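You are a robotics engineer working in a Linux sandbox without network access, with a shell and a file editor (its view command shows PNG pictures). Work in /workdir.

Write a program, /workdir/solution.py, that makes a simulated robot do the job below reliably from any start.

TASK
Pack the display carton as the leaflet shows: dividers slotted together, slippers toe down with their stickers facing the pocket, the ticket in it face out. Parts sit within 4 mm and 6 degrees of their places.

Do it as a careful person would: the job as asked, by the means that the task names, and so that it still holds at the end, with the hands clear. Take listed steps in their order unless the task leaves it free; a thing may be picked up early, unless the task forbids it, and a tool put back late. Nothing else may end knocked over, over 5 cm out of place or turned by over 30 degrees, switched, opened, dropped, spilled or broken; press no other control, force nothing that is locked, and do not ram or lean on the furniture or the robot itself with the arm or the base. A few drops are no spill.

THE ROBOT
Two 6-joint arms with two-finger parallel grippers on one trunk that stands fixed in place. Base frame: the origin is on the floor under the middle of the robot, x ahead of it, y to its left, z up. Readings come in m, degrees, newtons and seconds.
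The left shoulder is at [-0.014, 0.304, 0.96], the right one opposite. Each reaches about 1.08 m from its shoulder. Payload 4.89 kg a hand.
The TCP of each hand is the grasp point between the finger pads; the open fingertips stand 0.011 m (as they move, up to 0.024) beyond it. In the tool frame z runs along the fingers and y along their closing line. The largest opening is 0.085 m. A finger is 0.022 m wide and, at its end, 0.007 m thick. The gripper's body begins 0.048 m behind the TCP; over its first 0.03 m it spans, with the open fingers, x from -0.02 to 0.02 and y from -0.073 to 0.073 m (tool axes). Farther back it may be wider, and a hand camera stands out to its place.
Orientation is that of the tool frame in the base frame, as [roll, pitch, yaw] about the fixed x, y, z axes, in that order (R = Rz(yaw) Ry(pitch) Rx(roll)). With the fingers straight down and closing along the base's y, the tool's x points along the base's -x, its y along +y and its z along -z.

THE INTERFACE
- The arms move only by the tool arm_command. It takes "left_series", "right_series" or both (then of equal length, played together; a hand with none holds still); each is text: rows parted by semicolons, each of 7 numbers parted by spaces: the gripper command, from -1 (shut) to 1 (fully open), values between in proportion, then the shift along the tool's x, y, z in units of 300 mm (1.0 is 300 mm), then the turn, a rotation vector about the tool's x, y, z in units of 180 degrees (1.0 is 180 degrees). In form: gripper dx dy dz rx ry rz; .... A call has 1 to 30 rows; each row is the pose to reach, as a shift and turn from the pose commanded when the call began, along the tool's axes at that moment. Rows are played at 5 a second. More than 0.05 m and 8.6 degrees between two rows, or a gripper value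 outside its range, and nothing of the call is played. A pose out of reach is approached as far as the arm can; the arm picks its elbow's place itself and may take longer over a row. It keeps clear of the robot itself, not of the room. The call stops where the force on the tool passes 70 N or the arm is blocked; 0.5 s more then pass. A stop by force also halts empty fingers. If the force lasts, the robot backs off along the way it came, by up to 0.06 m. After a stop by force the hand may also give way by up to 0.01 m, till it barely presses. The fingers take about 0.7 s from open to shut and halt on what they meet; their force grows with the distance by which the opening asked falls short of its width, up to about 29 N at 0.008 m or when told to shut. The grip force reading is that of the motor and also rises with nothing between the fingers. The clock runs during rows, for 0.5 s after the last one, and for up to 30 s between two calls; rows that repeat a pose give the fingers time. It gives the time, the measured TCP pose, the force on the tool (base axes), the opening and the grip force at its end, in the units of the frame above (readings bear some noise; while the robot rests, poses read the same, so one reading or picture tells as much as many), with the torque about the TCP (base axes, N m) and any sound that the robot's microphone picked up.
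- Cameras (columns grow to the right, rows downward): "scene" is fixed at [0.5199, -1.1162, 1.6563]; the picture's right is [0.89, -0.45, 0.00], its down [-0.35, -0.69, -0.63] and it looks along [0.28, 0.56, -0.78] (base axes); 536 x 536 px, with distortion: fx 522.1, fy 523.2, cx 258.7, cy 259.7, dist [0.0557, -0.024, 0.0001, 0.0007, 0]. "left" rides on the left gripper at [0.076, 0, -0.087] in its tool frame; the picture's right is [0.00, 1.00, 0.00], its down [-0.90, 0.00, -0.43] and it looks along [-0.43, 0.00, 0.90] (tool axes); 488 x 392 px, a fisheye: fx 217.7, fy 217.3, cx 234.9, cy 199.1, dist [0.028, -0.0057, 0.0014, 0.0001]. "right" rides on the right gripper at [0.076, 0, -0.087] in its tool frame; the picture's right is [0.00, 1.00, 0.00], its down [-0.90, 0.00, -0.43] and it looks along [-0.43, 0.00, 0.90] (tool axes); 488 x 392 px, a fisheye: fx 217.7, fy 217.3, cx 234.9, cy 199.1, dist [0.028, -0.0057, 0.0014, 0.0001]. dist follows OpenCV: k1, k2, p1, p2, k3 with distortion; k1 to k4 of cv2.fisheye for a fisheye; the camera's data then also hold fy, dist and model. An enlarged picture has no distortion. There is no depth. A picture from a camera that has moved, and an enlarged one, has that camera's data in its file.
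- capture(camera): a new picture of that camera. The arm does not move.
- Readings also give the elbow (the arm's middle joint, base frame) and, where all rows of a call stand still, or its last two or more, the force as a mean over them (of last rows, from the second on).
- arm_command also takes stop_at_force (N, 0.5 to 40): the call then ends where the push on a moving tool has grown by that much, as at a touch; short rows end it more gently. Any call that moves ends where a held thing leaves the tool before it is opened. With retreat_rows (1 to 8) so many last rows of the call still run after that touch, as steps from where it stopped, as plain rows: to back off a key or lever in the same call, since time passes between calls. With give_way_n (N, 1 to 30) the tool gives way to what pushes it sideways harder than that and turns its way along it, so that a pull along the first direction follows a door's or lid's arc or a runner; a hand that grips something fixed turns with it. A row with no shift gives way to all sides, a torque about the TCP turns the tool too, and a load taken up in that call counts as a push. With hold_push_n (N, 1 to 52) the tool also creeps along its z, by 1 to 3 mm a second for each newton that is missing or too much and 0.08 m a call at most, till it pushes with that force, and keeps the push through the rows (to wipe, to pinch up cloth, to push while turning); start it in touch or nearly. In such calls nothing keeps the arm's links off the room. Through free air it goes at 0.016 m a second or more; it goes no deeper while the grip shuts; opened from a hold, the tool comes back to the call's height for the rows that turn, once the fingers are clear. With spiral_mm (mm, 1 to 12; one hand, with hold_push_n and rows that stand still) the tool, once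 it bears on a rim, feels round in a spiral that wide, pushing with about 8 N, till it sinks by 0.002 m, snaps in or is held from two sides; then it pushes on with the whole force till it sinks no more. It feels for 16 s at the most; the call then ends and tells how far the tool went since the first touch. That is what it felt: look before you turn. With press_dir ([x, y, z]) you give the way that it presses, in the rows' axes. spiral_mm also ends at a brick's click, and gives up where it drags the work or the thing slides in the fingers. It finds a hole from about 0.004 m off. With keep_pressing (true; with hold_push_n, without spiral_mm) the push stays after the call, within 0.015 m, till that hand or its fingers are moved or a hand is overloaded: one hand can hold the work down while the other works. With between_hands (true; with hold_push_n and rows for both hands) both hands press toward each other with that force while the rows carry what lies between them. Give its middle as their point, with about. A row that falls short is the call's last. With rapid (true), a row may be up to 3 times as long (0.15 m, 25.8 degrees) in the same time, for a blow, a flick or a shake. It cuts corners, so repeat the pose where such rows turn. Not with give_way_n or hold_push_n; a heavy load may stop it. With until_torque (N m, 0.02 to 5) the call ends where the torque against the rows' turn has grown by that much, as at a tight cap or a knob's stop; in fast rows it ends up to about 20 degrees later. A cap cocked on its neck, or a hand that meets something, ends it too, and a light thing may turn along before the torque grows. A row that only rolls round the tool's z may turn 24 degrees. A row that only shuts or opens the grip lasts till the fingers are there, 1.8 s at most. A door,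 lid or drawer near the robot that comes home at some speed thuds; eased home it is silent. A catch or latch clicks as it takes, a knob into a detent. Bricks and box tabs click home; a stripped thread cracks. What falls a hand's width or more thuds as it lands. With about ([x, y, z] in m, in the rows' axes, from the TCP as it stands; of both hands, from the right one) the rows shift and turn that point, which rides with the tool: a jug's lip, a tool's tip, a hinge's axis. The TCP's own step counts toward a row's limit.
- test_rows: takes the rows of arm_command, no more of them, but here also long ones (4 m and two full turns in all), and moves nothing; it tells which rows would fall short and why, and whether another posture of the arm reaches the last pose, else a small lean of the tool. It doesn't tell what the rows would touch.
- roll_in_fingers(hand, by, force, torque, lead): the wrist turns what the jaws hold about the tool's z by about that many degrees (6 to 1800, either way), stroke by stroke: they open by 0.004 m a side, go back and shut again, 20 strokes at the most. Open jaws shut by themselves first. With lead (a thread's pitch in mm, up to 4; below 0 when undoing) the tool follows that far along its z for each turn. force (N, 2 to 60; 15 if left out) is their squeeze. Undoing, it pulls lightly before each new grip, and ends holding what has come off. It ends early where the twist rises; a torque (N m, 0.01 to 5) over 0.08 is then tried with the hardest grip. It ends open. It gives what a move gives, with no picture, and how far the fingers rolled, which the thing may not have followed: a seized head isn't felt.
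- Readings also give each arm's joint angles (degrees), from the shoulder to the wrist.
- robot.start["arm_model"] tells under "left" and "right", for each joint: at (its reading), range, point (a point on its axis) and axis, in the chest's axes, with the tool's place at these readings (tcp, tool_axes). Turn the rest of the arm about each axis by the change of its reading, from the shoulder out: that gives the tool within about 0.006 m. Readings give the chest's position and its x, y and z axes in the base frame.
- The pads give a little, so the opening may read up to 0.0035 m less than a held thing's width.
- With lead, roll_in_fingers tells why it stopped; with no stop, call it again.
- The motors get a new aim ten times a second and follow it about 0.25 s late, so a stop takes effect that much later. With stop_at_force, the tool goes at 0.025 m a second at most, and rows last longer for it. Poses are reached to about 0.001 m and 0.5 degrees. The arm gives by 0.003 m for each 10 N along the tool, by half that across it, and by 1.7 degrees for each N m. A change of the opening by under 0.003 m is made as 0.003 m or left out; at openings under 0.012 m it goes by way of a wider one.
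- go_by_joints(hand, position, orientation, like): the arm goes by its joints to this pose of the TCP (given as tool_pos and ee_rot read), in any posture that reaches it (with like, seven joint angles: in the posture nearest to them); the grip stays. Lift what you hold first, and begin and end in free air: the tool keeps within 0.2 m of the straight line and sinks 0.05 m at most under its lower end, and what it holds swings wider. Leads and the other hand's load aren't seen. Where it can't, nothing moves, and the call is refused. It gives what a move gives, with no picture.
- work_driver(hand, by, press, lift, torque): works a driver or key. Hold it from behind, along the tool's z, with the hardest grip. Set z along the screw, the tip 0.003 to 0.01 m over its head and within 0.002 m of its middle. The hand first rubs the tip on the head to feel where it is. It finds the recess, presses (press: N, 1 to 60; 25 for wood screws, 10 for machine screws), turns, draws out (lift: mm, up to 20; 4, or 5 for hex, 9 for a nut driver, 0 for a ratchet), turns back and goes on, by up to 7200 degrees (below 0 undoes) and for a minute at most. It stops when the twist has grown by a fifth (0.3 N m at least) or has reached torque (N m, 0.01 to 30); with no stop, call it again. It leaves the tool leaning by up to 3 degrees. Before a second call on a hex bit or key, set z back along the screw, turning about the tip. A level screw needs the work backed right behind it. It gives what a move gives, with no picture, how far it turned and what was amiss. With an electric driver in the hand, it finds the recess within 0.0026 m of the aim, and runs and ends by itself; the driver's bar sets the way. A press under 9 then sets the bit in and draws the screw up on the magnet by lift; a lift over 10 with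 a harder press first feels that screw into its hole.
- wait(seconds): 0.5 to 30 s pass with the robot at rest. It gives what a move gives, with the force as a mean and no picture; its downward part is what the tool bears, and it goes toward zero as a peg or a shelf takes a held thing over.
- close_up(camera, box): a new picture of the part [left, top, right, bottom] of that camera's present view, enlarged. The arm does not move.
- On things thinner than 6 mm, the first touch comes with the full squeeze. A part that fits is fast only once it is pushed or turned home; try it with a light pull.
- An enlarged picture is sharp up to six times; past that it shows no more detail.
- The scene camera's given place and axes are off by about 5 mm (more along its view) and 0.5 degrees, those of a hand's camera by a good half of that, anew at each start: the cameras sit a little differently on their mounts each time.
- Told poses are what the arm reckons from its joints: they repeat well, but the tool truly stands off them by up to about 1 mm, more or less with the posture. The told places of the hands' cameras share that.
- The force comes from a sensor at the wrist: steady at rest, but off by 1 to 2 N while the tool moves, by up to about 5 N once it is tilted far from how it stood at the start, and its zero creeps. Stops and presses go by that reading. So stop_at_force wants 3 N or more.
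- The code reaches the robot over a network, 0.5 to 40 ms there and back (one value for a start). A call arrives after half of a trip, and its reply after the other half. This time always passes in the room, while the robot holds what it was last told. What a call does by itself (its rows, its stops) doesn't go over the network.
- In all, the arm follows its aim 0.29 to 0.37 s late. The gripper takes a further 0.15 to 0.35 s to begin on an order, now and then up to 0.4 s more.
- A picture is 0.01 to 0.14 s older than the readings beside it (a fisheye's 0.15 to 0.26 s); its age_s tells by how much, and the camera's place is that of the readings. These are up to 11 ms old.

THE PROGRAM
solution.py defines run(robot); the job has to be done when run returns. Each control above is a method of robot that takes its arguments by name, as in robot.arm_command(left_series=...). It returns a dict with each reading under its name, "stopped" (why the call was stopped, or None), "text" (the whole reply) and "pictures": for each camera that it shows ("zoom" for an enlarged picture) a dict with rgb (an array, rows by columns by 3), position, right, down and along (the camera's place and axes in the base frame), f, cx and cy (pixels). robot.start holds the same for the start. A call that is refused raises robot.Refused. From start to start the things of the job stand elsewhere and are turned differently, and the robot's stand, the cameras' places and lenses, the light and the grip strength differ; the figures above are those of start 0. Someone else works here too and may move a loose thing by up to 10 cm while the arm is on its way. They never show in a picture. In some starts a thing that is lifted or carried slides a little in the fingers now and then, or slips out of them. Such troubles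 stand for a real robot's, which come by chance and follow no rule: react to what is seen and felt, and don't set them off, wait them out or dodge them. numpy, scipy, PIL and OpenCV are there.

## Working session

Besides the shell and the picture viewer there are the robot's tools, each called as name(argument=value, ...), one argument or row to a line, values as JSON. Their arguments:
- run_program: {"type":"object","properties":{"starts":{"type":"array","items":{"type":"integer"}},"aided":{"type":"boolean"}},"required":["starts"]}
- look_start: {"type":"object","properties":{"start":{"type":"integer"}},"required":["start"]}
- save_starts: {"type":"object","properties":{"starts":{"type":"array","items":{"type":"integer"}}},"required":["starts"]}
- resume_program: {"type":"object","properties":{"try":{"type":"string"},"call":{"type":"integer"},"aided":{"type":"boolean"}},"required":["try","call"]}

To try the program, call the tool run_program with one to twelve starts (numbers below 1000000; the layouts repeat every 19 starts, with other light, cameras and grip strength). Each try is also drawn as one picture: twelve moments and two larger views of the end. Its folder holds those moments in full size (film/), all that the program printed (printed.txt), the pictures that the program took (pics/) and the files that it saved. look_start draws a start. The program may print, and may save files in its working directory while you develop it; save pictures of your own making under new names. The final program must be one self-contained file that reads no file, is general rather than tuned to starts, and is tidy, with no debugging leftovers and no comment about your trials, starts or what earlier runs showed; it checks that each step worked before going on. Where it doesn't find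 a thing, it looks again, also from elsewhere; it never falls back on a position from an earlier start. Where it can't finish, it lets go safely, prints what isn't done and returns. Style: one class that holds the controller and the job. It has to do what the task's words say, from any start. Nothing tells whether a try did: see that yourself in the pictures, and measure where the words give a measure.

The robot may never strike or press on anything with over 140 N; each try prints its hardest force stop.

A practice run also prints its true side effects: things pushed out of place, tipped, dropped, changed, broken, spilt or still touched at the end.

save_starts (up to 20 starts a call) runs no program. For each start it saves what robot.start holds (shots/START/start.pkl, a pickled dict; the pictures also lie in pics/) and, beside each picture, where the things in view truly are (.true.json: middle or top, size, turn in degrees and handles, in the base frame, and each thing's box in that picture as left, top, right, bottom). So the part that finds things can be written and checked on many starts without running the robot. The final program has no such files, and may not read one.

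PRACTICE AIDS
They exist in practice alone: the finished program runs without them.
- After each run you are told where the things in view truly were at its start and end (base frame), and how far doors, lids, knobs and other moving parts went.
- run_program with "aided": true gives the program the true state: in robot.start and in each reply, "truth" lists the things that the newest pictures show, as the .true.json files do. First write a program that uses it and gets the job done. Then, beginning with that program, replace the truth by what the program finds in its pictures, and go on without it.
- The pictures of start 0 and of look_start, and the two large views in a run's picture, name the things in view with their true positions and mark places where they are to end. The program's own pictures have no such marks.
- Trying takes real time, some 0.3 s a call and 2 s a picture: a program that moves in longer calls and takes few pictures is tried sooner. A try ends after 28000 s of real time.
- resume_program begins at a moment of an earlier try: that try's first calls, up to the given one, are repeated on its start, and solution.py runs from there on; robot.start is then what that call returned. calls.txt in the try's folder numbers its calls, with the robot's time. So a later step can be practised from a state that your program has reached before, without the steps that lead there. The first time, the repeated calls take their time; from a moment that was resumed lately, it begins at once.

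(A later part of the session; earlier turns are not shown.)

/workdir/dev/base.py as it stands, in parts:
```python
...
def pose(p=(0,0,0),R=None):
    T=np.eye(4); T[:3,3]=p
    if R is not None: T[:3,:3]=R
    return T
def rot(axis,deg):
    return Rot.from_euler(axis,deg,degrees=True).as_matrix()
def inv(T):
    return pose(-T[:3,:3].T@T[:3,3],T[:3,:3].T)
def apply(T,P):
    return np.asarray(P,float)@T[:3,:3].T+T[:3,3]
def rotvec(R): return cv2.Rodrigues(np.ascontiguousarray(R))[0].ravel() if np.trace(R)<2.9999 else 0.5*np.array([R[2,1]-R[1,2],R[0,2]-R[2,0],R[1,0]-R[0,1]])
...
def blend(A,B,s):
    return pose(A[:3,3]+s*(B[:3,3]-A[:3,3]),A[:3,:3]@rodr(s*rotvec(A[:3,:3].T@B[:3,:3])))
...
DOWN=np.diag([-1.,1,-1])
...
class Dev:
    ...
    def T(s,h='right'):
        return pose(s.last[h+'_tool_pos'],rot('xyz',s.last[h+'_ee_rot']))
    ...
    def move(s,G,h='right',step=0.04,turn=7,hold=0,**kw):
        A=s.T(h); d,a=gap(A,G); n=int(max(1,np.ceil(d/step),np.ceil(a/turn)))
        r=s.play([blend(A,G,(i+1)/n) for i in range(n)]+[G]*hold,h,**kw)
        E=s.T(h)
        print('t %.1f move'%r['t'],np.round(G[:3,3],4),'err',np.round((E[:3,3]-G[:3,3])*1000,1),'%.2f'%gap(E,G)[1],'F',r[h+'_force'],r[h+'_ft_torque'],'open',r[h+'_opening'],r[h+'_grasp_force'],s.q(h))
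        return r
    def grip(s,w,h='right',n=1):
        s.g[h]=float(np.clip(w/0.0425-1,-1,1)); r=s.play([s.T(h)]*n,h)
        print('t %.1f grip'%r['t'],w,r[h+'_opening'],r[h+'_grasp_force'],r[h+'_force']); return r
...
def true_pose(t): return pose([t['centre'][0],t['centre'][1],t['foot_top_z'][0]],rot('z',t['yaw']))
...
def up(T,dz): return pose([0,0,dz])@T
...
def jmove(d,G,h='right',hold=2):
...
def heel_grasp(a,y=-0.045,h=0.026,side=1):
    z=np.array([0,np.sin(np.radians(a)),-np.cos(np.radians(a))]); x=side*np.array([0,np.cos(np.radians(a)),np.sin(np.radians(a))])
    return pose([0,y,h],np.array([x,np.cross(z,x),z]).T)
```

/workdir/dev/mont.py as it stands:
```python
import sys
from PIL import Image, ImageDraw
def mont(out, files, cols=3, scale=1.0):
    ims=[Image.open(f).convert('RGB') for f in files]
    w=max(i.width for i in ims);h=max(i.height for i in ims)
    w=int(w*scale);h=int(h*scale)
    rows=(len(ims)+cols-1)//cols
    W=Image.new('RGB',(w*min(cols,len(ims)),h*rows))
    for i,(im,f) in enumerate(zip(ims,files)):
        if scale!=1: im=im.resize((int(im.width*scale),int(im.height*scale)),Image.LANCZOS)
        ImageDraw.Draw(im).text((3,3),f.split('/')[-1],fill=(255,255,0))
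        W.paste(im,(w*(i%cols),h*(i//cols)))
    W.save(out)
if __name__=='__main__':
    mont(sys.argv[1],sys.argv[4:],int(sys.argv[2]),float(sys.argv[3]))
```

```bash
cd /workdir && cat runs/008_start2/out.txt; python3 dev/mont.py dev/a.png 4 0.8 runs/008_start2/pics/*zoom.png
```

```text
 45 -0.045 0.026 :0 1 0 t0 w52.1 f0 z2 |0 1 0 t0 w48.1 f1 z3 |1 1 0 t0 w43.3 f3 z3 |1 1 0 t0 w40.7 f5 z3 |1 1 0 t0 w38.4 f6 z5 |2 1 0 t0 w34.9 f11 z5 |1 1 0 t0 w32.8 f16 z5 |1 0 0 t0 w30.9 f23 z6 |1 0 0 t0 w30.9 f22 z6 |1 0 0 t0 w30.9 f23 z5 |1 0 0 t0 w32.8 f16 z5 |3 0 0 t0 w35.7 f9 z2 |3 0 0 t0 w37.2 f8 z4 |4 0 0 t0 w39.9 f0 z2 |4 1 0 t0 w45.1 f2 z2 |4 1 0 t0 w48.3 f1 z2 |4 1 0 t0 w52.5 f0 z2 |
 0 -0.03 0.026 :0 0 0 t0 w52.5 f0 z1 |0 1 0 t0 w49.1 f1 z1 |1 1 0 t0 w49.1 f14 z1 |1 1 0 t0 w41.2 f5 z2 |1 1 0 t0 w38.9 f7 z3 |1 1 0 t0 w35.3 f14 z4 |1 1 0 t0 w32.8 f18 z3 |1 1 0 t0 w31.3 f24 z4 |1 1 0 t0 w31.3 f24 z4 |1 1 0 t0 w31.3 f24 z3 |1 1 0 t0 w33.2 f16 z2 |1 1 0 t0 w34.4 f13 z3 |1 1 0 t0 w37.2 f6 z1 |1 1 0 t0 w50.0 f0 z1 |1 1 0 t0 w45.1 f2 z1 |1 1 0 t0 w48.3 f1 z1 |1 1 0 t0 w52.5 f0 z1 |
 0 0.022 0.026 :0 0 0 t0 w64.5 f0 z1 |0 0 0 t0 w60.5 f0 z1 |0 0 0 t0 w58.4 f5 z0 |0 0 0 t0 w51.2 f3 z2 |0 0 0 t0 w48.7 f4 z4 |0 0 0 t0 w46.0 f6 z2 |0 0 0 t0 w43.7 f7 z1 |0 0 0 t0 w39.9 f13 z3 |0 0 0 t0 w37.6 f18 z3 |0 0 0 t0 w35.9 f23 z3 |0 0 0 t0 w35.9 f23 z4 |0 0 0 t0 w35.9 f23 z3 |0 0 0 t0 w35.9 f24 z4 |0 0 0 t0 w35.9 f23 z3 |0 0 0 t0 w37.6 f18 z3 |0 0 0 t0 w38.9 f17 z1 |0 0 0 t0 w42.4 f7 z1 |-1 0 0 t0 w46.4 f5 z2 |-1 0 0 t0 w58.0 f0 z1 |-1 0 0 t0 w52.1 f2 z2 |-1 0 0 t0 w56.7 f1 z1 |-1 0 0 t0 w60.1 f0 z1 |-1 0 0 t0 w64.0 f0 z1 |
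 45 -0.045 0.026 0 :
3 0 0 t0 w30.4 f25 z5 |3 0 -2 t0 w30.4 f25 z1 |4 0 1 t0 w30.4 f25 z2 |3 0 0 t0 w75.2 f0 z2 |
4 2 0 t0 w30.4 f25 z2 |4 1 -1 t0 w30.4 f25 z2 |4 1 2 t1 w30.4 f25 z2 |3 1 0 t0 w74.8 f0 z2 |
3 1 0 t0 w30.9 f26 z5 |4 0 -2 t0 w30.4 f26 z2 |4 1 1 t0 w30.4 f26 z2 |4 1 0 t0 w75.2 f0 z2 |
2 0 0 t0 w30.4 f25 z5 |8 1 -5 t4 w30.0 f24 z1 |7 1 1 t1 w30.0 f24 z3 |7 1 0 t0 w74.8 f0 z2 |
3 1 0 t0 w30.9 f22 z3 |3 1 -1 t1 w30.9 f22 z2 |3 1 1 t1 w30.9 f22 z3 |2 0 0 t0 w74.8 f0 z2 |

 45 -0.045 0.026 0.028 :
3 0 0 t0 w32.8 f14 z5 |3 0 -2 t0 w32.8 f16 z1 |3 -1 1 t0 w32.8 f15 z2 |3 -1 0 t0 w75.2 f0 z2 |
2 1 0 t0 w32.3 f16 z4 |2 1 -3 t1 w31.9 f17 z1 |3 2 1 t0 w31.9 f17 z2 |3 2 0 t0 w74.8 f0 z2 |
2 1 0 t0 w32.3 f18 z5 |9 2 -50 t0 w27.5 f0 z2 |12 4 -3 t0 w27.9 f1 z20 |9 8 0 t0 w75.2 f0 z3 |
3 2 0 t0 w32.3 f14 z2 |4 2 -2 t1 w32.3 f16 z1 |4 2 1 t0 w32.3 f16 z2 |4 2 0 t0 w74.8 f0 z2 |
1 1 0 t0 w32.8 f16 z5 |1 0 -3 t1 w32.8 f16 z2 |2 1 1 t0 w32.8 f16 z2 |2 1 0 t0 w74.8 f0 z2 |

 45 -0.055 0.026 0 :
3 -1 0 t0 w29.2 f25 z5 |9 -1 -5 t4 w28.8 f24 z1 |9 -1 1 t1 w29.2 f24 z3 |8 -1 0 t0 w74.8 f0 z2 |
4 0 0 t0 w29.6 f24 z5 |4 -1 -2 t1 w29.6 f25 z2 |5 -1 2 t1 w29.6 f25 z2 |5 -1 0 t0 w75.6 f0 z2 |
2 0 0 t0 w29.2 f25 z5 |4 0 -1 t0 w29.2 f25 z2 |3 0 1 t0 w29.2 f26 z2 |3 -1 0 t0 w74.8 f0 z2 |
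1 1 0 t0 w29.6 f25 z6 |2 0 -3 t1 w29.6 f25 z2 |2 -1 1 t0 w29.6 f25 z2 |2 -1 0 t0 w75.2 f0 z2 |
1 1 0 t0 w29.6 f26 z6 |2 1 -2 t1 w29.6 f26 z2 |3 1 2 t1 w29.6 f25 z2 |3 1 0 t0 w75.2 f0 z2 |

 0 -0.03 0.026 0 :
0 0 0 t0 w31.5 f25 z4 |0 0 -3 t0 w31.3 f25 z0 |0 0 1 t0 w31.3 f24 z0 |0 0 0 t0 w74.8 f0 z1 |
0 0 0 t0 w31.5 f26 z3 |0 -1 -4 t0 w31.3 f25 z0 |0 -1 0 t0 w31.3 f25 z0 |-1 -1 0 t0 w75.2 f0 z1 |
1 1 0 t0 w31.9 f23 z6 |0 1 -4 t1 w31.5 f22 z0 |4 0 -4 t0 w0.0 f18 z17 |3 11 0 t0 w74.8 f0 z1 |
1 0 0 t0 w30.9 f26 z4 |0 0 -2 t0 w30.9 f25 z0 |1 0 1 t0 w30.9 f25 z1 |1 -1 0 t0 w75.2 f0 z1 |
0 0 0 t0 w31.3 f25 z6 |-1 -1 -3 t0 w30.9 f25 z0 |0 1 0 t0 w30.9 f25 z2 |0 1 0 t0 w75.6 f0 z1 |

 0 0.022 0.026 0 :
0 0 0 t0 w36.3 f24 z4 |-1 0 -3 t0 w36.3 f24 z1 |-1 0 1 t0 w36.3 f23 z1 |-1 0 0 t0 w75.2 f0 z1 |
-1 0 0 t0 w36.3 f23 z4 |-1 1 -3 t0 w36.3 f24 z0 |-2 0 1 t0 w36.3 f23 z1 |-2 0 0 t0 w75.2 f0 z1 |
-1 0 0 t0 w36.3 f24 z4 |-2 0 -4 t0 w36.3 f24 z-0 |-1 -1 0 t0 w36.3 f23 z1 |-2 0 0 t0 w75.2 f0 z1 |
0 0 0 t0 w36.3 f26 z6 |-1 0 -5 t0 w35.9 f25 z-0 |-1 1 0 t1 w35.9 f25 z2 |-1 1 0 t0 w74.8 f0 z2 |
-2 1 0 t0 w36.3 f25 z3 |-1 1 -3 t0 w35.9 f25 z1 |-2 0 1 t1 w35.9 f25 z1 |-2 0 0 t0 w74.8 f0 z1 |

 0 0.022 0.026 0.038 :
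0 0 0 t0 w41.2 f11 z6 |-1 0 -3 t1 w41.2 f10 z0 |-2 -1 0 t1 w41.2 f10 z2 |-2 -1 0 t0 w75.2 f0 z1 |
-1 0 0 t0 w41.6 f10 z4 |-1 0 -3 t0 w41.2 f11 z-0 |-1 0 1 t0 w41.2 f10 z0 |-1 -1 0 t0 w75.6 f0 z1 |
-1 1 0 t0 w41.6 f10 z5 |-1 0 -5 t1 w41.2 f10 z1 |-1 0 0 t0 w41.2 f10 z3 |-1 0 0 t0 w75.2 f0 z1 |
-1 -1 0 t0 w41.6 f11 z5 |-2 0 -3 t1 w41.6 f10 z0 |-1 -1 1 t1 w41.6 f10 z1 |-2 -1 0 t0 w75.6 f0 z2 |
0 0 0 t0 w41.2 f11 z6 |0 0 -4 t1 w41.2 f11 z0 |0 1 0 t1 w41.2 f11 z2 |0 0 0 t0 w75.2 f0 z1 |
```

View /workdir/dev/a.png

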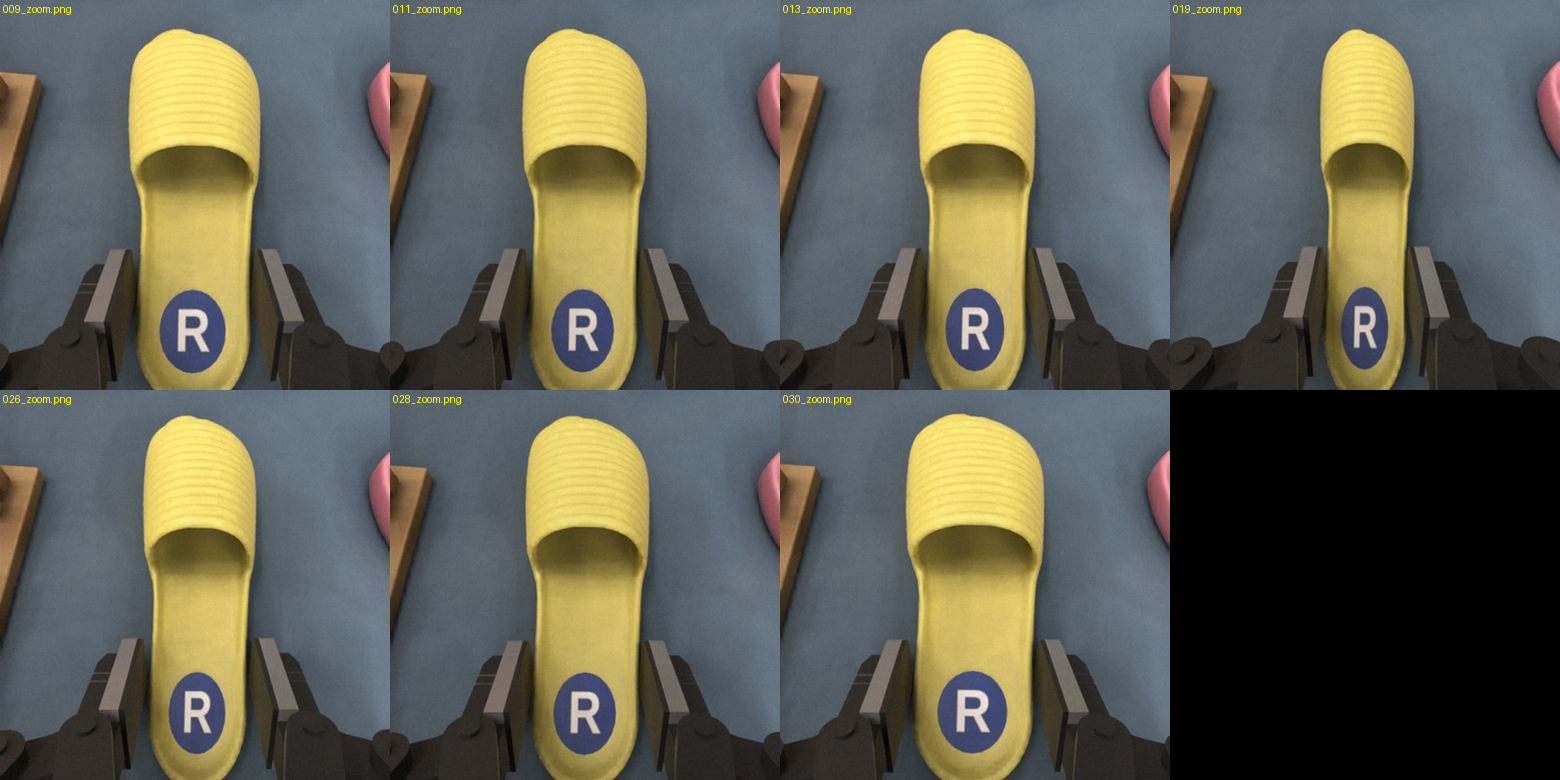

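```bash
cd /workdir && cat > dev/e5.py <<'EOF'
def run(robot):
    d=Dev(robot)
    import io,contextlib,sys
    out=open('out.txt','w')
    rng=np.random.default_rng(1)
    t0=time.time()
    def get(): return [t for t in d.last['truth'] if t['name'].startswith('right yellow')][0]
    def rep(tag,ref,end=''):
        t=get(); print(*np.round((np.array(t['centre'])-ref)*1000).astype(int),'t%d'%t['tilt'],'w%.0f'%(d.last['right_opening']*1000),'z%.0f'%d.last['right_force'][2],d.last['stopped'] or '',[v for k,v in d.last.items() if 'sound' in k or 'heard' in k] or '','|',file=out,end=end)
    with contextlib.redirect_stdout(io.StringIO()):
        S0=true_pose(get())
        jmove(d,up(S0@heel_grasp(45),0.2))
        for k in range(10):
            a,y,h,w=[(45,-0.05,0.026,0),(45,-0.005,0.028,0)][k%3==2]
            S=true_pose(get()); ref=np.array(get()['centre']); G=pose([rng.normal()*0.001,0,0])@heel_grasp(a,y+rng.normal()*0.002,h)
            d.g['right']=0.8
            print(y,end=' ',file=out)
            d.move(S@G@pose([0,0,-0.04])); d.move(S@G,step=0.02)
            d.grip(w,n=2); rep('',ref)
            d.move(up(S@G,0.08)); rep('',ref+[0,0,0.08])
            d.move(up(S0@G,0.003),step=0.02);  rep('',S0[:3,3]+[0,0,0.026]); d.grip(0.075); rep('',S0[:3,3]+[0,0,0.026],'\n')
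        print(t0,time.time()-t0,d.last['t'],file=out)
EOF
cat dev/base.py dev/e5.py > solution.py
```

```text
(no output)
```

run_program(
  starts=[0,1,3,5],
  aided=true,
)

```text
start 0: the program ran to its end; ended at 90 s after 61 calls; force stops 0; side effects: none; picture: runs/009_start0/film.png
truly, at the start (base frame, m): display carton middle [0.912, -0.486, 0.782], turned -76.0 degrees; long divider middle [0.738, -0.47, 0.786], turned -90.0 degrees; size ticket middle [0.648, -0.547, 0.789], turned -90.0 degrees; short divider middle [0.693, -0.393, 0.786], turned -90.0 degrees; short divider middle [0.693, -0.547, 0.786], turned -90.0 degrees; short divider middle [0.648, -0.393, 0.786], turned -90.0 degrees; left yellow toddler slipper middle [0.995, -0.104, 0.766], turned 106.0 degrees; right yellow toddler slipper middle [0.711, -0.688, 0.766], turned -86.0 degrees; left pink toddler slipper middle [0.696, -0.821, 0.766], turned -77.0 degrees; right pink toddler slipper middle [0.9, -0.258, 0.766], turned 71.0 degrees; left blue toddler slipper middle [0.899, -0.699, 0.766], turned -93.0 degrees; right blue toddler slipper middle [0.724, -0.268, 0.766], turned -91.0 degrees; left green toddler slipper middle [0.724, -0.132, 0.766], turned 70.0 degrees; right green toddler slipper middle [0.911, -0.831, 0.766], turned -58.0 degrees; hinge pin middle [0.679, 0.11, 0.757], turned -90.0 degrees; cartridge fuse middle [0.675, 0.184, 0.759], turned -90.0 degrees
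truly, at the end (base frame, m): display carton middle [0.912, -0.486, 0.782], turned -76.0 degrees; long divider middle [0.738, -0.47, 0.786], turned -90.0 degrees; size ticket middle [0.648, -0.547, 0.789], turned -90.0 degrees; short divider middle [0.693, -0.393, 0.786], turned -90.0 degrees; short divider middle [0.693, -0.547, 0.786], turned -90.0 degrees; short divider middle [0.648, -0.393, 0.786], turned -90.0 degrees; left yellow toddler slipper middle [0.995, -0.104, 0.766], turned 106.0 degrees; right yellow toddler slipper middle [0.714, -0.688, 0.766], turned -87.0 degrees; left pink toddler slipper middle [0.696, -0.821, 0.766], turned -77.0 degrees; right pink toddler slipper middle [0.9, -0.258, 0.766], turned 71.0 degrees; left blue toddler slipper middle [0.899, -0.699, 0.766], turned -93.0 degrees; right blue toddler slipper middle [0.724, -0.268, 0.766], turned -91.0 degrees; left green toddler slipper middle [0.724, -0.132, 0.766], turned 70.0 degrees; right green toddler slipper middle [0.911, -0.831, 0.766], turned -58.0 degrees; hinge pin middle [0.679, 0.11, 0.757], turned -90.0 degrees; cartridge fuse middle [0.675, 0.184, 0.759], turned -90.0 degrees

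start 1: the program ran to its end; ended at 99 s after 61 calls; force stops 0; side effects: none; picture: runs/009_start1/film.png
truly, at the start (base frame, m): display carton middle [0.899, -0.427, 0.782], turned -79.0 degrees; long divider middle [0.738, -0.42, 0.786], turned -90.0 degrees; size ticket middle [0.648, -0.497, 0.789], turned -90.0 degrees; short divider middle [0.693, -0.343, 0.786], turned -90.0 degrees; short divider middle [0.693, -0.497, 0.786], turned -90.0 degrees; short divider middle [0.648, -0.343, 0.786], turned -90.0 degrees; left yellow toddler slipper middle [1.015, -0.041, 0.766], turned -149.0 degrees; right yellow toddler slipper middle [0.708, -0.653, 0.766], turned -91.0 degrees; left pink toddler slipper middle [0.783, -0.775, 0.766], turned -133.0 degrees; right pink toddler slipper middle [0.922, -0.199, 0.766], turned -91.0 degrees; left blue toddler slipper middle [0.882, -0.636, 0.766], turned -93.0 degrees; right blue toddler slipper middle [0.708, -0.173, 0.766], turned 45.0 degrees; left green toddler slipper middle [0.755, 0.023, 0.766], turned -61.0 degrees; right green toddler slipper middle [0.998, -0.751, 0.766], turned 89.0 degrees; hinge pin middle [0.679, 0.16, 0.757], turned -90.0 degrees; cartridge fuse middle [0.675, 0.234, 0.759], turned -90.0 degrees
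truly, at the end (base frame, m): display carton middle [0.899, -0.427, 0.782], turned -79.0 degrees; long divider middle [0.738, -0.42, 0.786], turned -90.0 degrees; size ticket middle [0.648, -0.497, 0.789], turned -90.0 degrees; short divider middle [0.693, -0.343, 0.786], turned -90.0 degrees; short divider middle [0.693, -0.497, 0.786], turned -90.0 degrees; short divider middle [0.648, -0.343, 0.786], turned -90.0 degrees; left yellow toddler slipper middle [1.015, -0.041, 0.766], turned -149.0 degrees; right yellow toddler slipper middle [0.711, -0.651, 0.766], turned -92.0 degrees; left pink toddler slipper middle [0.783, -0.775, 0.766], turned -133.0 degrees; right pink toddler slipper middle [0.922, -0.199, 0.766], turned -91.0 degrees; left blue toddler slipper middle [0.882, -0.636, 0.766], turned -93.0 degrees; right blue toddler slipper middle [0.708, -0.173, 0.766], turned 45.0 degrees; left green toddler slipper middle [0.755, 0.023, 0.766], turned -61.0 degrees; right green toddler slipper middle [0.998, -0.751, 0.766], turned 89.0 degrees; hinge pin middle [0.679, 0.16, 0.757], turned -90.0 degrees; cartridge fuse middle [0.675, 0.234, 0.759], turned -90.0 degrees

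start 3: the program ran to its end; ended at 93 s after 61 calls; force stops 0; side effects: none; picture: runs/009_start3/film.png
truly, at the start (base frame, m): display carton middle [0.867, -0.401, 0.782], turned -92.0 degrees; long divider middle [0.738, -0.42, 0.786], turned -90.0 degrees; size ticket middle [0.648, -0.497, 0.789], turned -90.0 degrees; short divider middle [0.693, -0.343, 0.786], turned -90.0 degrees; short divider middle [0.693, -0.497, 0.786], turned -90.0 degrees; short divider middle [0.648, -0.343, 0.786], turned -90.0 degrees; left yellow toddler slipper middle [0.936, -0.069, 0.766], turned -96.0 degrees; right yellow toddler slipper middle [0.691, -0.652, 0.766], turned -88.0 degrees; left pink toddler slipper middle [0.753, -0.781, 0.766], turned 5.0 degrees; right pink toddler slipper middle [0.94, -0.172, 0.766], turned 96.0 degrees; left blue toddler slipper middle [0.893, -0.636, 0.766], turned -106.0 degrees; right blue toddler slipper middle [0.764, -0.193, 0.766], turned -99.0 degrees; left green toddler slipper middle [0.716, -0.052, 0.766], turned -58.0 degrees; right green toddler slipper middle [1.041, -0.763, 0.766], turned 83.0 degrees; hinge pin middle [0.68, 0.16, 0.757], turned -90.0 degrees; cartridge fuse middle [0.675, 0.234, 0.759], turned -90.0 degrees
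truly, at the end (base frame, m): display carton middle [0.867, -0.401, 0.782], turned -92.0 degrees; long divider middle [0.738, -0.42, 0.786], turned -90.0 degrees; size ticket middle [0.648, -0.497, 0.789], turned -90.0 degrees; short divider middle [0.693, -0.343, 0.786], turned -90.0 degrees; short divider middle [0.693, -0.497, 0.786], turned -90.0 degrees; short divider middle [0.648, -0.343, 0.786], turned -90.0 degrees; left yellow toddler slipper middle [0.936, -0.069, 0.766], turned -96.0 degrees; right yellow toddler slipper middle [0.695, -0.652, 0.766], turned -89.0 degrees; left pink toddler slipper middle [0.753, -0.781, 0.766], turned 5.0 degrees; right pink toddler slipper middle [0.94, -0.172, 0.766], turned 96.0 degrees; left blue toddler slipper middle [0.893, -0.636, 0.766], turned -106.0 degrees; right blue toddler slipper middle [0.764, -0.193, 0.766], turned -99.0 degrees; left green toddler slipper middle [0.716, -0.052, 0.766], turned -58.0 degrees; right green toddler slipper middle [1.041, -0.763, 0.766], turned 83.0 degrees; hinge pin middle [0.68, 0.16, 0.757], turned -90.0 degrees; cartridge fuse middle [0.675, 0.234, 0.759], turned -90.0 degrees

start 5: the program ran to its end; ended at 93 s after 61 calls; force stops 0; side effects: none; picture: runs/009_start5/film.png
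truly, at the start (base frame, m): display carton middle [0.897, -0.443, 0.782], turned 88.0 degrees; long divider middle [0.738, -0.47, 0.786], turned -90.0 degrees; size ticket middle [0.648, -0.547, 0.789], turned -90.0 degrees; short divider middle [0.693, -0.393, 0.786], turned -90.0 degrees; short divider middle [0.693, -0.547, 0.786], turned -90.0 degrees; short divider middle [0.648, -0.393, 0.786], turned -90.0 degrees; left yellow toddler slipper middle [0.987, -0.103, 0.766], turned 94.0 degrees; right yellow toddler slipper middle [0.711, -0.703, 0.766], turned -80.0 degrees; left pink toddler slipper middle [0.679, -0.852, 0.766], turned -70.0 degrees; right pink toddler slipper middle [0.889, -0.224, 0.766], turned -88.0 degrees; left blue toddler slipper middle [0.894, -0.677, 0.766], turned -94.0 degrees; right blue toddler slipper middle [0.692, -0.254, 0.766], turned -99.0 degrees; left green toddler slipper middle [0.676, -0.11, 0.766], turned 28.0 degrees; right green toddler slipper middle [0.99, -0.807, 0.766], turned 82.0 degrees; hinge pin middle [0.679, 0.11, 0.757], turned -90.0 degrees; cartridge fuse middle [0.675, 0.184, 0.759], turned -90.0 degrees
truly, at the end (base frame, m): display carton middle [0.897, -0.443, 0.782], turned 88.0 degrees; long divider middle [0.738, -0.47, 0.786], turned -90.0 degrees; size ticket middle [0.648, -0.547, 0.789], turned -90.0 degrees; short divider middle [0.693, -0.393, 0.786], turned -90.0 degrees; short divider middle [0.693, -0.547, 0.786], turned -90.0 degrees; short divider middle [0.648, -0.393, 0.786], turned -90.0 degrees; left yellow toddler slipper middle [0.987, -0.103, 0.766], turned 94.0 degrees; right yellow toddler slipper middle [0.713, -0.703, 0.766], turned -81.0 degrees; left pink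 toddler slipper middle [0.679, -0.852, 0.766], turned -70.0 degrees; right pink toddler slipper middle [0.889, -0.224, 0.766], turned -88.0 degrees; left blue toddler slipper middle [0.894, -0.677, 0.766], turned -94.0 degrees; right blue toddler slipper middle [0.692, -0.254, 0.766], turned -99.0 degrees; left green toddler slipper middle [0.676, -0.11, 0.766], turned 28.0 degrees; right green toddler slipper middle [0.99, -0.807, 0.766], turned 82.0 degrees; hinge pin middle [0.679, 0.11, 0.757], turned -90.0 degrees; cartridge fuse middle [0.675, 0.184, 0.759], turned -90.0 degrees
```

```bash
cd /workdir && for r in $(ls -d runs/* | tail -4); do echo $r; cat $r/out.txt; done
```

```text
runs/009_start0
-0.05 2 1 0 t0 w30 z3   |3 0 -2 t1 w30 z-1   |2 0 2 t1 w30 z-1   |2 -1 0 t0 w76 z-1   |
-0.05 2 0 0 t0 w30 z2   |3 1 -2 t1 w30 z-1   |2 0 3 t1 w30 z-1   |2 0 0 t0 w75 z-1   |
-0.005 2 0 0 t0 w34 z2   |3 0 -3 t1 w34 z-1   |3 0 2 t0 w34 z-1   |3 0 0 t0 w75 z-1   |
-0.05 3 1 0 t0 w30 z2   |4 0 -4 t1 w30 z-1   |2 1 2 t0 w30 z-1   |2 1 0 t0 w75 z-1   |
-0.05 3 1 0 t0 w30 z1   |3 -1 0 t1 w30 z-0   |3 -1 2 t0 w30 z-0   |3 -1 0 t0 w76 z-0   |
-0.005 1 1 0 t0 w34 z2   |2 1 -2 t0 w34 z-1   |1 0 2 t0 w34 z-0   |2 0 0 t0 w75 z-1   |
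-0.05 2 2 0 t0 w30 z3   |3 0 -2 t0 w30 z-1   |3 1 3 t0 w30 z-0   |3 1 0 t0 w75 z-0   |
-0.05 2 1 0 t0 w30 z2   |4 1 -3 t0 w30 z-1   |3 2 2 t0 w30 z-1   |3 2 0 t0 w75 z0   |
-0.005 2 0 0 t0 w34 z2   |2 0 -3 t1 w34 z-1   |2 1 3 t1 w34 z-1   |3 1 0 t0 w75 z0   |
-0.05 3 2 0 t0 w30 z0   |4 0 -1 t0 w30 z-2   |3 1 3 t0 w30 z-1   |3 0 0 t0 w75 z-1   |
1798087633.2664626 112.41853356361389 89.8
runs/009_start1
-0.05 1 1 0 t0 w32 z2   |1 1 -3 t0 w32 z-2   |2 0 3 t0 w32 z-1   |2 0 0 t0 w75 z-1   |
-0.05 3 0 0 t0 w31 z0   |4 0 -3 t1 w31 z-2   |3 0 2 t0 w31 z-1   |3 -1 0 t0 w75 z-1   |
-0.005 1 0 0 t0 w36 z2   |2 0 -3 t1 w36 z-2   |3 0 2 t0 w36 z-1   |3 0 0 t0 w75 z-1   |
-0.05 2 1 0 t0 w32 z2   |3 1 -3 t1 w32 z-2   |3 1 1 t0 w32 z-1   |2 1 0 t0 w75 z-1   |
-0.05 3 1 0 t0 w31 z2   |4 1 -3 t1 w31 z-2   |4 1 1 t1 w31 z-1   |4 1 0 t0 w75 z-1   |
-0.005 2 1 0 t0 w36 z3   |2 1 -4 t1 w35 z-2   |2 2 3 t0 w35 z-1   |2 1 0 t0 w76 z-0   |
-0.05 3 2 0 t0 w32 z2   |4 1 -2 t1 w32 z-2   |5 1 3 t0 w32 z-1   |4 1 0 t0 w76 z-1   |
-0.05 3 1 0 t0 w32 z2   |3 1 -2 t0 w32 z-2   |3 1 2 t0 w32 z-1   |3 1 0 t0 w75 z-1   |
-0.005 1 1 0 t0 w36 z2   |3 2 -3 t1 w36 z-2   |2 1 2 t0 w36 z-1   |2 1 0 t0 w75 z-1   |
-0.05 3 1 0 t0 w32 z2   |3 1 -2 t1 w31 z-2   |3 2 3 t1 w31 z-1   |3 2 0 t0 w75 z-0   |
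1798087631.548651 122.39448475837708 99.2
runs/009_start3
-0.05 2 -1 0 t0 w29 z2   |2 0 -3 t1 w29 z-2   |3 1 2 t1 w29 z-0   |3 1 0 t0 w76 z-0   |
-0.05 3 0 0 t0 w29 z3   |3 -1 -1 t1 w29 z-1   |3 0 2 t0 w29 z-0   |3 0 0 t0 w75 z0   |
-0.005 2 -1 0 t0 w33 z2   |2 -1 -1 t0 w33 z-1   |1 0 3 t0 w33 z-0   |2 0 0 t0 w75 z-0   |
-0.05 3 0 0 t0 w29 z2   |3 0 -2 t0 w29 z-0   |3 -1 1 t0 w29 z-0   |3 0 0 t0 w75 z-0   |
-0.05 2 0 0 t0 w29 z2   |3 0 0 t0 w29 z-0   |3 0 3 t0 w29 z-1   |3 0 0 t0 w75 z-1   |
-0.005 2 0 0 t0 w34 z2   |2 0 -1 t0 w33 z-1   |2 0 2 t0 w33 z-0   |2 0 0 t0 w75 z0   |
-0.05 3 1 0 t0 w32 z0 stopped in row 2 (right hand): the held thing left the tool; the commanded pose is now the measured one  |3 1 -1 t0 w29 z-0   |2 1 2 t1 w29 z0   |2 1 0 t0 w76 z0   |
-0.05 3 0 0 t0 w29 z3   |3 0 -2 t0 w29 z-1   |3 0 1 t0 w29 z-0   |2 0 0 t0 w75 z-1   |
-0.005 2 0 0 t0 w33 z2   |4 -1 -3 t1 w33 z-1   |4 1 1 t0 w33 z0   |4 1 0 t0 w75 z0   |
-0.05 3 1 0 t0 w29 z3   |3 0 0 t0 w29 z0   |4 0 2 t0 w29 z-0   |4 0 0 t0 w75 z0   |
1798087632.3711603 119.55256938934326 93.2
runs/009_start5
-0.05 2 0 0 t0 w30 z2   |2 0 -2 t0 w30 z-1   |2 0 2 t0 w30 z0   |2 0 0 t0 w75 z0   |
-0.05 1 0 0 t0 w29 z5   |2 0 -5 t1 w29 z-1   |1 0 2 t1 w29 z0   |1 0 0 t0 w75 z0   |
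-0.005 2 1 0 t0 w33 z3   |3 0 -1 t1 w33 z-1   |2 0 3 t0 w33 z-0   |2 0 0 t0 w75 z-1   |
-0.05 3 1 0 t0 w29 z3   |3 1 -2 t1 w29 z-1   |3 1 3 t0 w29 z-1   |3 1 0 t0 w76 z-0   |
-0.05 2 0 0 t0 w29 z2   |3 0 -3 t0 w29 z-1   |3 0 2 t0 w29 z-0   |3 0 0 t0 w75 z0   |
-0.005 2 0 0 t0 w34 z2   |2 0 -2 t1 w33 z-1   |9 1 0 t0 w33 z-0   |8 1 0 t0 w75 z-0   |
-0.05 3 1 0 t0 w29 z2   |4 1 -4 t1 w29 z-1   |4 1 2 t0 w29 z0   |3 1 0 t0 w75 z-0   |
-0.05 3 1 0 t0 w30 z3   |3 1 -2 t1 w30 z-1   |4 1 3 t0 w30 z-0   |4 1 0 t0 w75 z-0   |
-0.005 1 0 0 t0 w33 z2   |2 0 -3 t1 w33 z-0   |1 1 1 t0 w33 z-0   |2 0 0 t0 w76 z-0   |
-0.05 2 1 0 t0 w29 z3   |3 2 -3 t0 w29 z-1   |3 0 2 t0 w29 z-0   |2 0 0 t0 w75 z0   |
1798087630.315304 119.28631711006165 93.2
```

```bash
cd /workdir && cat > dev/e4.py <<'EOF'
class Dev2(Dev):
    aim=None
    def play(s,poses,h='right',**kw):
        B=s.T(h) if s.aim is None else s.aim
        for i in range(0,len(poses),30):
            rows=[]
            for P in poses[i:i+30]:
                D=inv(B)@P
                rows.append(' '.join('%.6f'%v for v in np.r_[s.g[h],D[:3,3]/0.3,rotvec(D[:3,:3])/np.pi]))
            s.last=s.robot.arm_command(**{h+'_series':';'.join(rows)},**kw)
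            A,B=B,P
            if s.last['stopped']:
                if 'line' in s.last['stopped']:
                    u=B[:3,3]-A[:3,3]; B=blend(A,B,(s.T()[:3,3]-A[:3,3])@u/(u@u))
                else: B=s.T()
                break
        s.aim=blend(B,s.T(),0.4) if s.T()[2,3]>0.9 else B
        return s.last
    def grip(s,w,h='right',n=1):
        s.g[h]=float(np.clip(w/0.0425-1,-1,1)); return s.play([s.T() if s.aim is None else s.aim]*n,h)
def run(robot):
    d=Dev2(robot)
    import io,contextlib,sys
    out=open('out.txt','w')
    tr={t['name']:t for t in robot.start['truth']}
    C=true_pose(tr['display carton'])@pose([0,0.004,0])
    k=int(round(tr['display carton']['centre'][0]*1000))
    def get(n): return [t for t in d.last['truth'] if t['name'].startswith(n)]
    def rep(tag,end=' | '):
        t=get('right yellow')[0]
        print(tag,np.round((apply(inv(C),t['centre'])-[-0.1035,-0.029,0.0795])*[-1000,1000,1000],1),t['yaw']-tr['display carton']['yaw']-180,t['tilt'],'h%.0f'%(np.ptp(t['foot_top_z'])*1000),'w%.0f'%(d.last['right_opening']*1000),file=out,end=end)
    with contextlib.redirect_stdout(io.StringIO()):
        d.g['right']=-0.4
        for t,G,H in [(tr['long divider'],pose([0,0,0.076],DOWN),pose([0,0,0.004])),(get('short')[0],pose([-0.025,0,0.076],DOWN),pose([-0.069,0,0.004],rot('z',90)))]:
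            L=true_pose(t); H=C@H@G
            jmove(d,up(L@G,0.08)); d.move(L@G,step=0.02); d.grip(0)
            d.move(up(L@G,0.10)); d.move(up(H,0.092)); d.move(up(H,0.088)); d.move(up(H,-0.005),stop_at_force=6)
            d.grip(0.025); d.move(up(H,0.1))
        S=true_pose(tr['right yellow toddler slipper']); G=heel_grasp(45,-0.05,0.027)
        d.g['right']=0.8
        jmove(d,up(S@G,0.2)); d.move(S@G@pose([0,0,-0.04])); d.move(S@G,step=0.02); d.grip(0); d.grip(0)
        d.move(up(S@G,0.22))
        G=heel_grasp(45,-0.053,0.027)
        def H(o,l): return C@pose([-0.1035-o,-0.029+0.026,0.004+0.0755],rot('y',-l)@np.array([[-1,0,0],[0,0,-1],[0,-1,0]]).T)@G
        jmove(d,up(H(0,0),0.13)); d.move(up(H(0,0),0.09))
        d.move(up(H(0,0),0.005),stop_at_force=6); rep('in')
        for o in (0.008,-0.008):
            d.move(up(H(o,0),0.005),step=0.002,hold=3); rep('side %s'%d.last['right_force'])
            d.move(up(H(0,0),0.005))
        print(get('display'),file=out)
        for o,l,slow in [(0.0025,0,0),(0.0025,0,1),(0.001,-2,0),(0.001,-2,1),(0,-3,0),(0,-3,1),(0,-4.5,0),(0,-4.5,1),(0.003,-2,0),(0,0,0)]:
            d.move(up(H(o,l),0.006),step=0.005)
            d.move(up(H(o,l),-0.004),step=0.002,stop_at_force=3); rep('o %.4f l %.1f slow %d'%(o,l,slow))
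            if slow:
                for w in (0.036,0.043,0.048): d.grip(w)
                rep('')
            d.grip(0.066,n=6); rep('free','\n')
            d.move(H(0.002,0))
            d.grip(0); d.move(up(H(0.002,0),0.006))
        print(get('display'),file=out)
EOF
cat dev/base.py dev/e4.py > solution.py
```

```text
(no output)
```

run_program(
  starts=[3,21],
  aided=true,
)

```text
start 3: the program ran to its end; ended at 171 s after 103 calls; force stops 0; side effects: display yellow right is still touched; picture: runs/010_start3/film.png
truly, at the start (base frame, m): display carton middle [0.867, -0.401, 0.782], turned -92.0 degrees; long divider middle [0.738, -0.42, 0.786], turned -90.0 degrees; size ticket middle [0.648, -0.497, 0.789], turned -90.0 degrees; short divider middle [0.693, -0.343, 0.786], turned -90.0 degrees; short divider middle [0.693, -0.497, 0.786], turned -90.0 degrees; short divider middle [0.648, -0.343, 0.786], turned -90.0 degrees; left yellow toddler slipper middle [0.936, -0.069, 0.766], turned -96.0 degrees; right yellow toddler slipper middle [0.691, -0.652, 0.766], turned -88.0 degrees; left pink toddler slipper middle [0.753, -0.781, 0.766], turned 5.0 degrees; right pink toddler slipper middle [0.94, -0.172, 0.766], turned 96.0 degrees; left blue toddler slipper middle [0.893, -0.636, 0.766], turned -106.0 degrees; right blue toddler slipper middle [0.764, -0.193, 0.766], turned -99.0 degrees; left green toddler slipper middle [0.716, -0.052, 0.766], turned -58.0 degrees; right green toddler slipper middle [1.041, -0.763, 0.766], turned 83.0 degrees; hinge pin middle [0.68, 0.16, 0.757], turned -90.0 degrees; cartridge fuse middle [0.675, 0.234, 0.759], turned -90.0 degrees
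truly, at the end (base frame, m): display carton middle [0.878, -0.407, 0.782], turned -95.0 degrees; long divider middle [0.882, -0.407, 0.782], turned -95.0 degrees; size ticket middle [0.648, -0.497, 0.789], turned -90.0 degrees; short divider middle [0.887, -0.339, 0.782], turned -5.0 degrees; short divider middle [0.693, -0.497, 0.786], turned -90.0 degrees; short divider middle [0.648, -0.343, 0.786], turned -90.0 degrees; left yellow toddler slipper middle [0.936, -0.069, 0.766], turned -96.0 degrees; right yellow toddler slipper middle [0.859, -0.309, 0.826], turned 93.0 degrees; left pink toddler slipper middle [0.753, -0.781, 0.766], turned 5.0 degrees; right pink toddler slipper middle [0.94, -0.172, 0.766], turned 96.0 degrees; left blue toddler slipper middle [0.893, -0.636, 0.766], turned -106.0 degrees; right blue toddler slipper middle [0.764, -0.193, 0.766], turned -99.0 degrees; left green toddler slipper middle [0.716, -0.052, 0.766], turned -58.0 degrees; right green toddler slipper middle [1.041, -0.763, 0.766], turned 83.0 degrees; leaflet middle [1.115, -0.443, 0.873], turned -93.0 degrees; hinge pin middle [0.68, 0.16, 0.757], turned -90.0 degrees

start 21: the program ran to its end; ended at 167 s after 103 calls; force stops 0; side effects: display yellow right is still touched; picture: runs/010_start21/film.png
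truly, at the start (base frame, m): display carton middle [0.905, -0.449, 0.782], turned -90.0 degrees; long divider middle [0.738, -0.42, 0.786], turned -90.0 degrees; size ticket middle [0.648, -0.497, 0.789], turned -90.0 degrees; short divider middle [0.693, -0.343, 0.786], turned -90.0 degrees; short divider middle [0.693, -0.497, 0.786], turned -90.0 degrees; short divider middle [0.648, -0.343, 0.786], turned -90.0 degrees; left yellow toddler slipper middle [0.939, -0.024, 0.766], turned -78.0 degrees; right yellow toddler slipper middle [0.706, -0.645, 0.766], turned -85.0 degrees; left pink toddler slipper middle [0.73, -0.783, 0.766], turned -22.0 degrees; right pink toddler slipper middle [0.937, -0.137, 0.766], turned 84.0 degrees; left blue toddler slipper middle [0.903, -0.661, 0.766], turned -84.0 degrees; right blue toddler slipper middle [0.746, -0.159, 0.766], turned -74.0 degrees; left green toddler slipper middle [0.7, -0.03, 0.766], turned -94.0 degrees; right green toddler slipper middle [1.047, -0.765, 0.766], turned -97.0 degrees; hinge pin middle [0.679, 0.16, 0.757], turned -90.0 degrees; cartridge fuse middle [0.675, 0.234, 0.759], turned -90.0 degrees
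truly, at the end (base frame, m): display carton middle [0.906, -0.449, 0.782], turned -90.0 degrees; long divider middle [0.91, -0.45, 0.782], turned -90.0 degrees; size ticket middle [0.648, -0.497, 0.789], turned -90.0 degrees; short divider middle [0.91, -0.381, 0.782], turned 0.0 degrees; short divider middle [0.693, -0.497, 0.786], turned -90.0 degrees; short divider middle [0.648, -0.343, 0.786], turned -90.0 degrees; left yellow toddler slipper middle [0.939, -0.024, 0.766], turned -78.0 degrees; right yellow toddler slipper middle [0.882, -0.347, 0.825], turned 90.0 degrees; left pink toddler slipper middle [0.73, -0.783, 0.766], turned -22.0 degrees; right pink toddler slipper middle [0.937, -0.137, 0.766], turned 84.0 degrees; left blue toddler slipper middle [0.903, -0.661, 0.766], turned -84.0 degrees; right blue toddler slipper middle [0.746, -0.159, 0.766], turned -74.0 degrees; left green toddler slipper middle [0.7, -0.03, 0.766], turned -94.0 degrees; right green toddler slipper middle [1.047, -0.765, 0.766], turned -97.0 degrees; leaflet middle [1.109, -0.413, 0.873], turned -86.0 degrees; hinge pin middle [0.679, 0.16, 0.757], turned -90.0 degrees
```

```bash
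cd /workdir && for r in $(ls -d runs/* | tail -2); do echo $r; cat $r/out.txt; done
```

```text
runs/010_start21
in [-1.5  1.   5.5] 0.0 90 h152 w28 | side [1.9, -0.6, -0.2] [ 7.5 -0.   5.5] 0.0 90 h152 w28 | side [1.9, -0.3, -0.2] [-9.5 -0.   5.5] 0.0 90 h152 w28 | [{'name': 'display carton', 'centre': [0.905, -0.449, 0.782], 'size': [0.287, 0.135, 0.085], 'yaw': -90.0, 'tilt': 0, 'foot_top_z': [0.74, 0.825]}]
o 0.0025 l 0.0 slow 0 [ 1.5 -0.  -0.5] 0.0 90 h151 w28 | free [ 4.5 -0.  -0.5] 0.0 90 h155 w66
o 0.0025 l 0.0 slow 1 [ 1.5  1.  -0.5] 0.0 90 h153 w28 |  [ 0.5  1.  -0.5] 0.0 90 h154 w48 | free [ 4.5  1.  -1.5] 0.0 90 h157 w66
o 0.0010 l -2.0 slow 0 [-1.5  1.   0.5] 0.0 90 h153 w28 | free [ 3.5  1.  -0.5] 0.0 90 h156 w66
o 0.0010 l -2.0 slow 1 [-1.5  1.   0.5] -1.0 89 h153 w28 |  [-1.5 -0.  -0.5] 0.0 90 h153 w49 | free [ 3.5 -0.  -1.5] 0.0 90 h157 w67
o 0.0000 l -3.0 slow 0 [-2.5 -0.   0.5] 0.0 90 h151 w28 | free [ 2.5 -0.  -0.5] 0.0 90 h155 w66
o 0.0000 l -3.0 slow 1 [-3.5  1.   0.5] 0.0 89 h152 w28 |  [-3.5 -1.   0.5] 0.0 90 h151 w49 | free [ 1.5 -1.  -0.5] 0.0 90 h155 w66
o 0.0000 l -4.5 slow 0 [-3.5 -0.   0.5] 0.0 90 h153 w28 | free [ 1.5 -0.  -0.5] 1.0 90 h154 w66
o 0.0000 l -4.5 slow 1 [-2.5 -0.   0.5] 1.0 90 h155 w28 |  [-2.5  1.   0.5] 1.0 90 h155 w48 | free [0.5 1.  0.5] 1.0 90 h153 w66
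o 0.0030 l -2.0 slow 0 [0.5 1.  0.5] 0.0 90 h155 w28 | free [-0.5  1.   0.5] 0.0 90 h154 w67
o 0.0000 l 0.0 slow 0 [-2.5  3.   0.5] 0.0 89 h155 w28 | free [ 3.5  2.  -0.5] 0.0 90 h153 w66
[{'name': 'display carton', 'centre': [0.906, -0.449, 0.782], 'size': [0.287, 0.135, 0.085], 'yaw': -90.0, 'tilt': 0, 'foot_top_z': [0.74, 0.825]}]
runs/010_start3
in [-1.3  0.4  6.5] 0.0 90 h152 w29 | side [0.9, -0.3, -0.2] [6.7 1.1 5.5] 0.0 90 h151 w29 | side [1.5, -0.1, 0.1] [-8.3  1.7  6.5] 0.0 90 h152 w29 | [{'name': 'display carton', 'centre': [0.867, -0.401, 0.782], 'size': [0.287, 0.135, 0.085], 'yaw': -92.0, 'tilt': 0, 'foot_top_z': [0.74, 0.825]}]
o 0.0025 l 0.0 slow 0 [ 0.7  1.3 -0.5] 0.0 90 h151 w29 | free [ 4.7  1.2 -0.5] 0.0 90 h154 w66
o 0.0025 l 0.0 slow 1 [0.8 2.3 0.5] 0.0 90 h153 w29 |  [-0.3  1.4 -0.5] 0.0 90 h153 w48 | free [ 4.7  1.2 -0.5] 0.0 90 h156 w66
o 0.0010 l -2.0 slow 0 [-1.2  2.4  0.5] 0.0 90 h151 w29 | free [ 3.7  1.2 -0.5] 0.0 90 h155 w67
o 0.0010 l -2.0 slow 1 [-2.2  3.5  0.5] 0.0 89 h153 w29 |  [-3.2  2.5  0.5] 0.0 90 h151 w48 | free [ 2.8  2.3 -0.5] 1.0 90 h155 w66
o 0.0000 l -3.0 slow 0 [-4.2  3.5  0.5] 1.0 90 h153 w29 | free [ 0.8  3.3 -0.5] 1.0 90 h154 w67
o 0.0000 l -3.0 slow 1 [-5.1  5.6  0.5] 1.0 90 h153 w29 |  [-5.2  4.6  0.5] 1.0 90 h153 w48 | free [-0.2  4.4 -0.5] 1.0 90 h154 w67
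o 0.0000 l -4.5 slow 0 [-7.1  6.6  0.5] 1.0 90 h155 w29 | free [-1.1  6.4 -0.5] 1.0 90 h151 w67
o 0.0000 l -4.5 slow 1 [-8.   8.7  0.5] 0.0 90 h157 w29 |  [-7.   8.6  0.5] 0.0 90 h158 w48 | free [-7.   8.6  0.5] 0.0 90 h158 w66
o 0.0030 l -2.0 slow 0 [-5.   9.6 -0.5] 1.0 90 h159 w29 | free [-7.   9.6  0.5] 1.0 90 h159 w67
o 0.0000 l 0.0 slow 0 [-11.9  12.8   0.5] 4.0 90 h159 w30 | free [-6.9 12.6  0.5] 4.0 90 h156 w67
[{'name': 'display carton', 'centre': [0.878, -0.407, 0.782], 'size': [0.287, 0.135, 0.085], 'yaw': -95.0, 'tilt': 0, 'foot_top_z': [0.74, 0.825]}]
```

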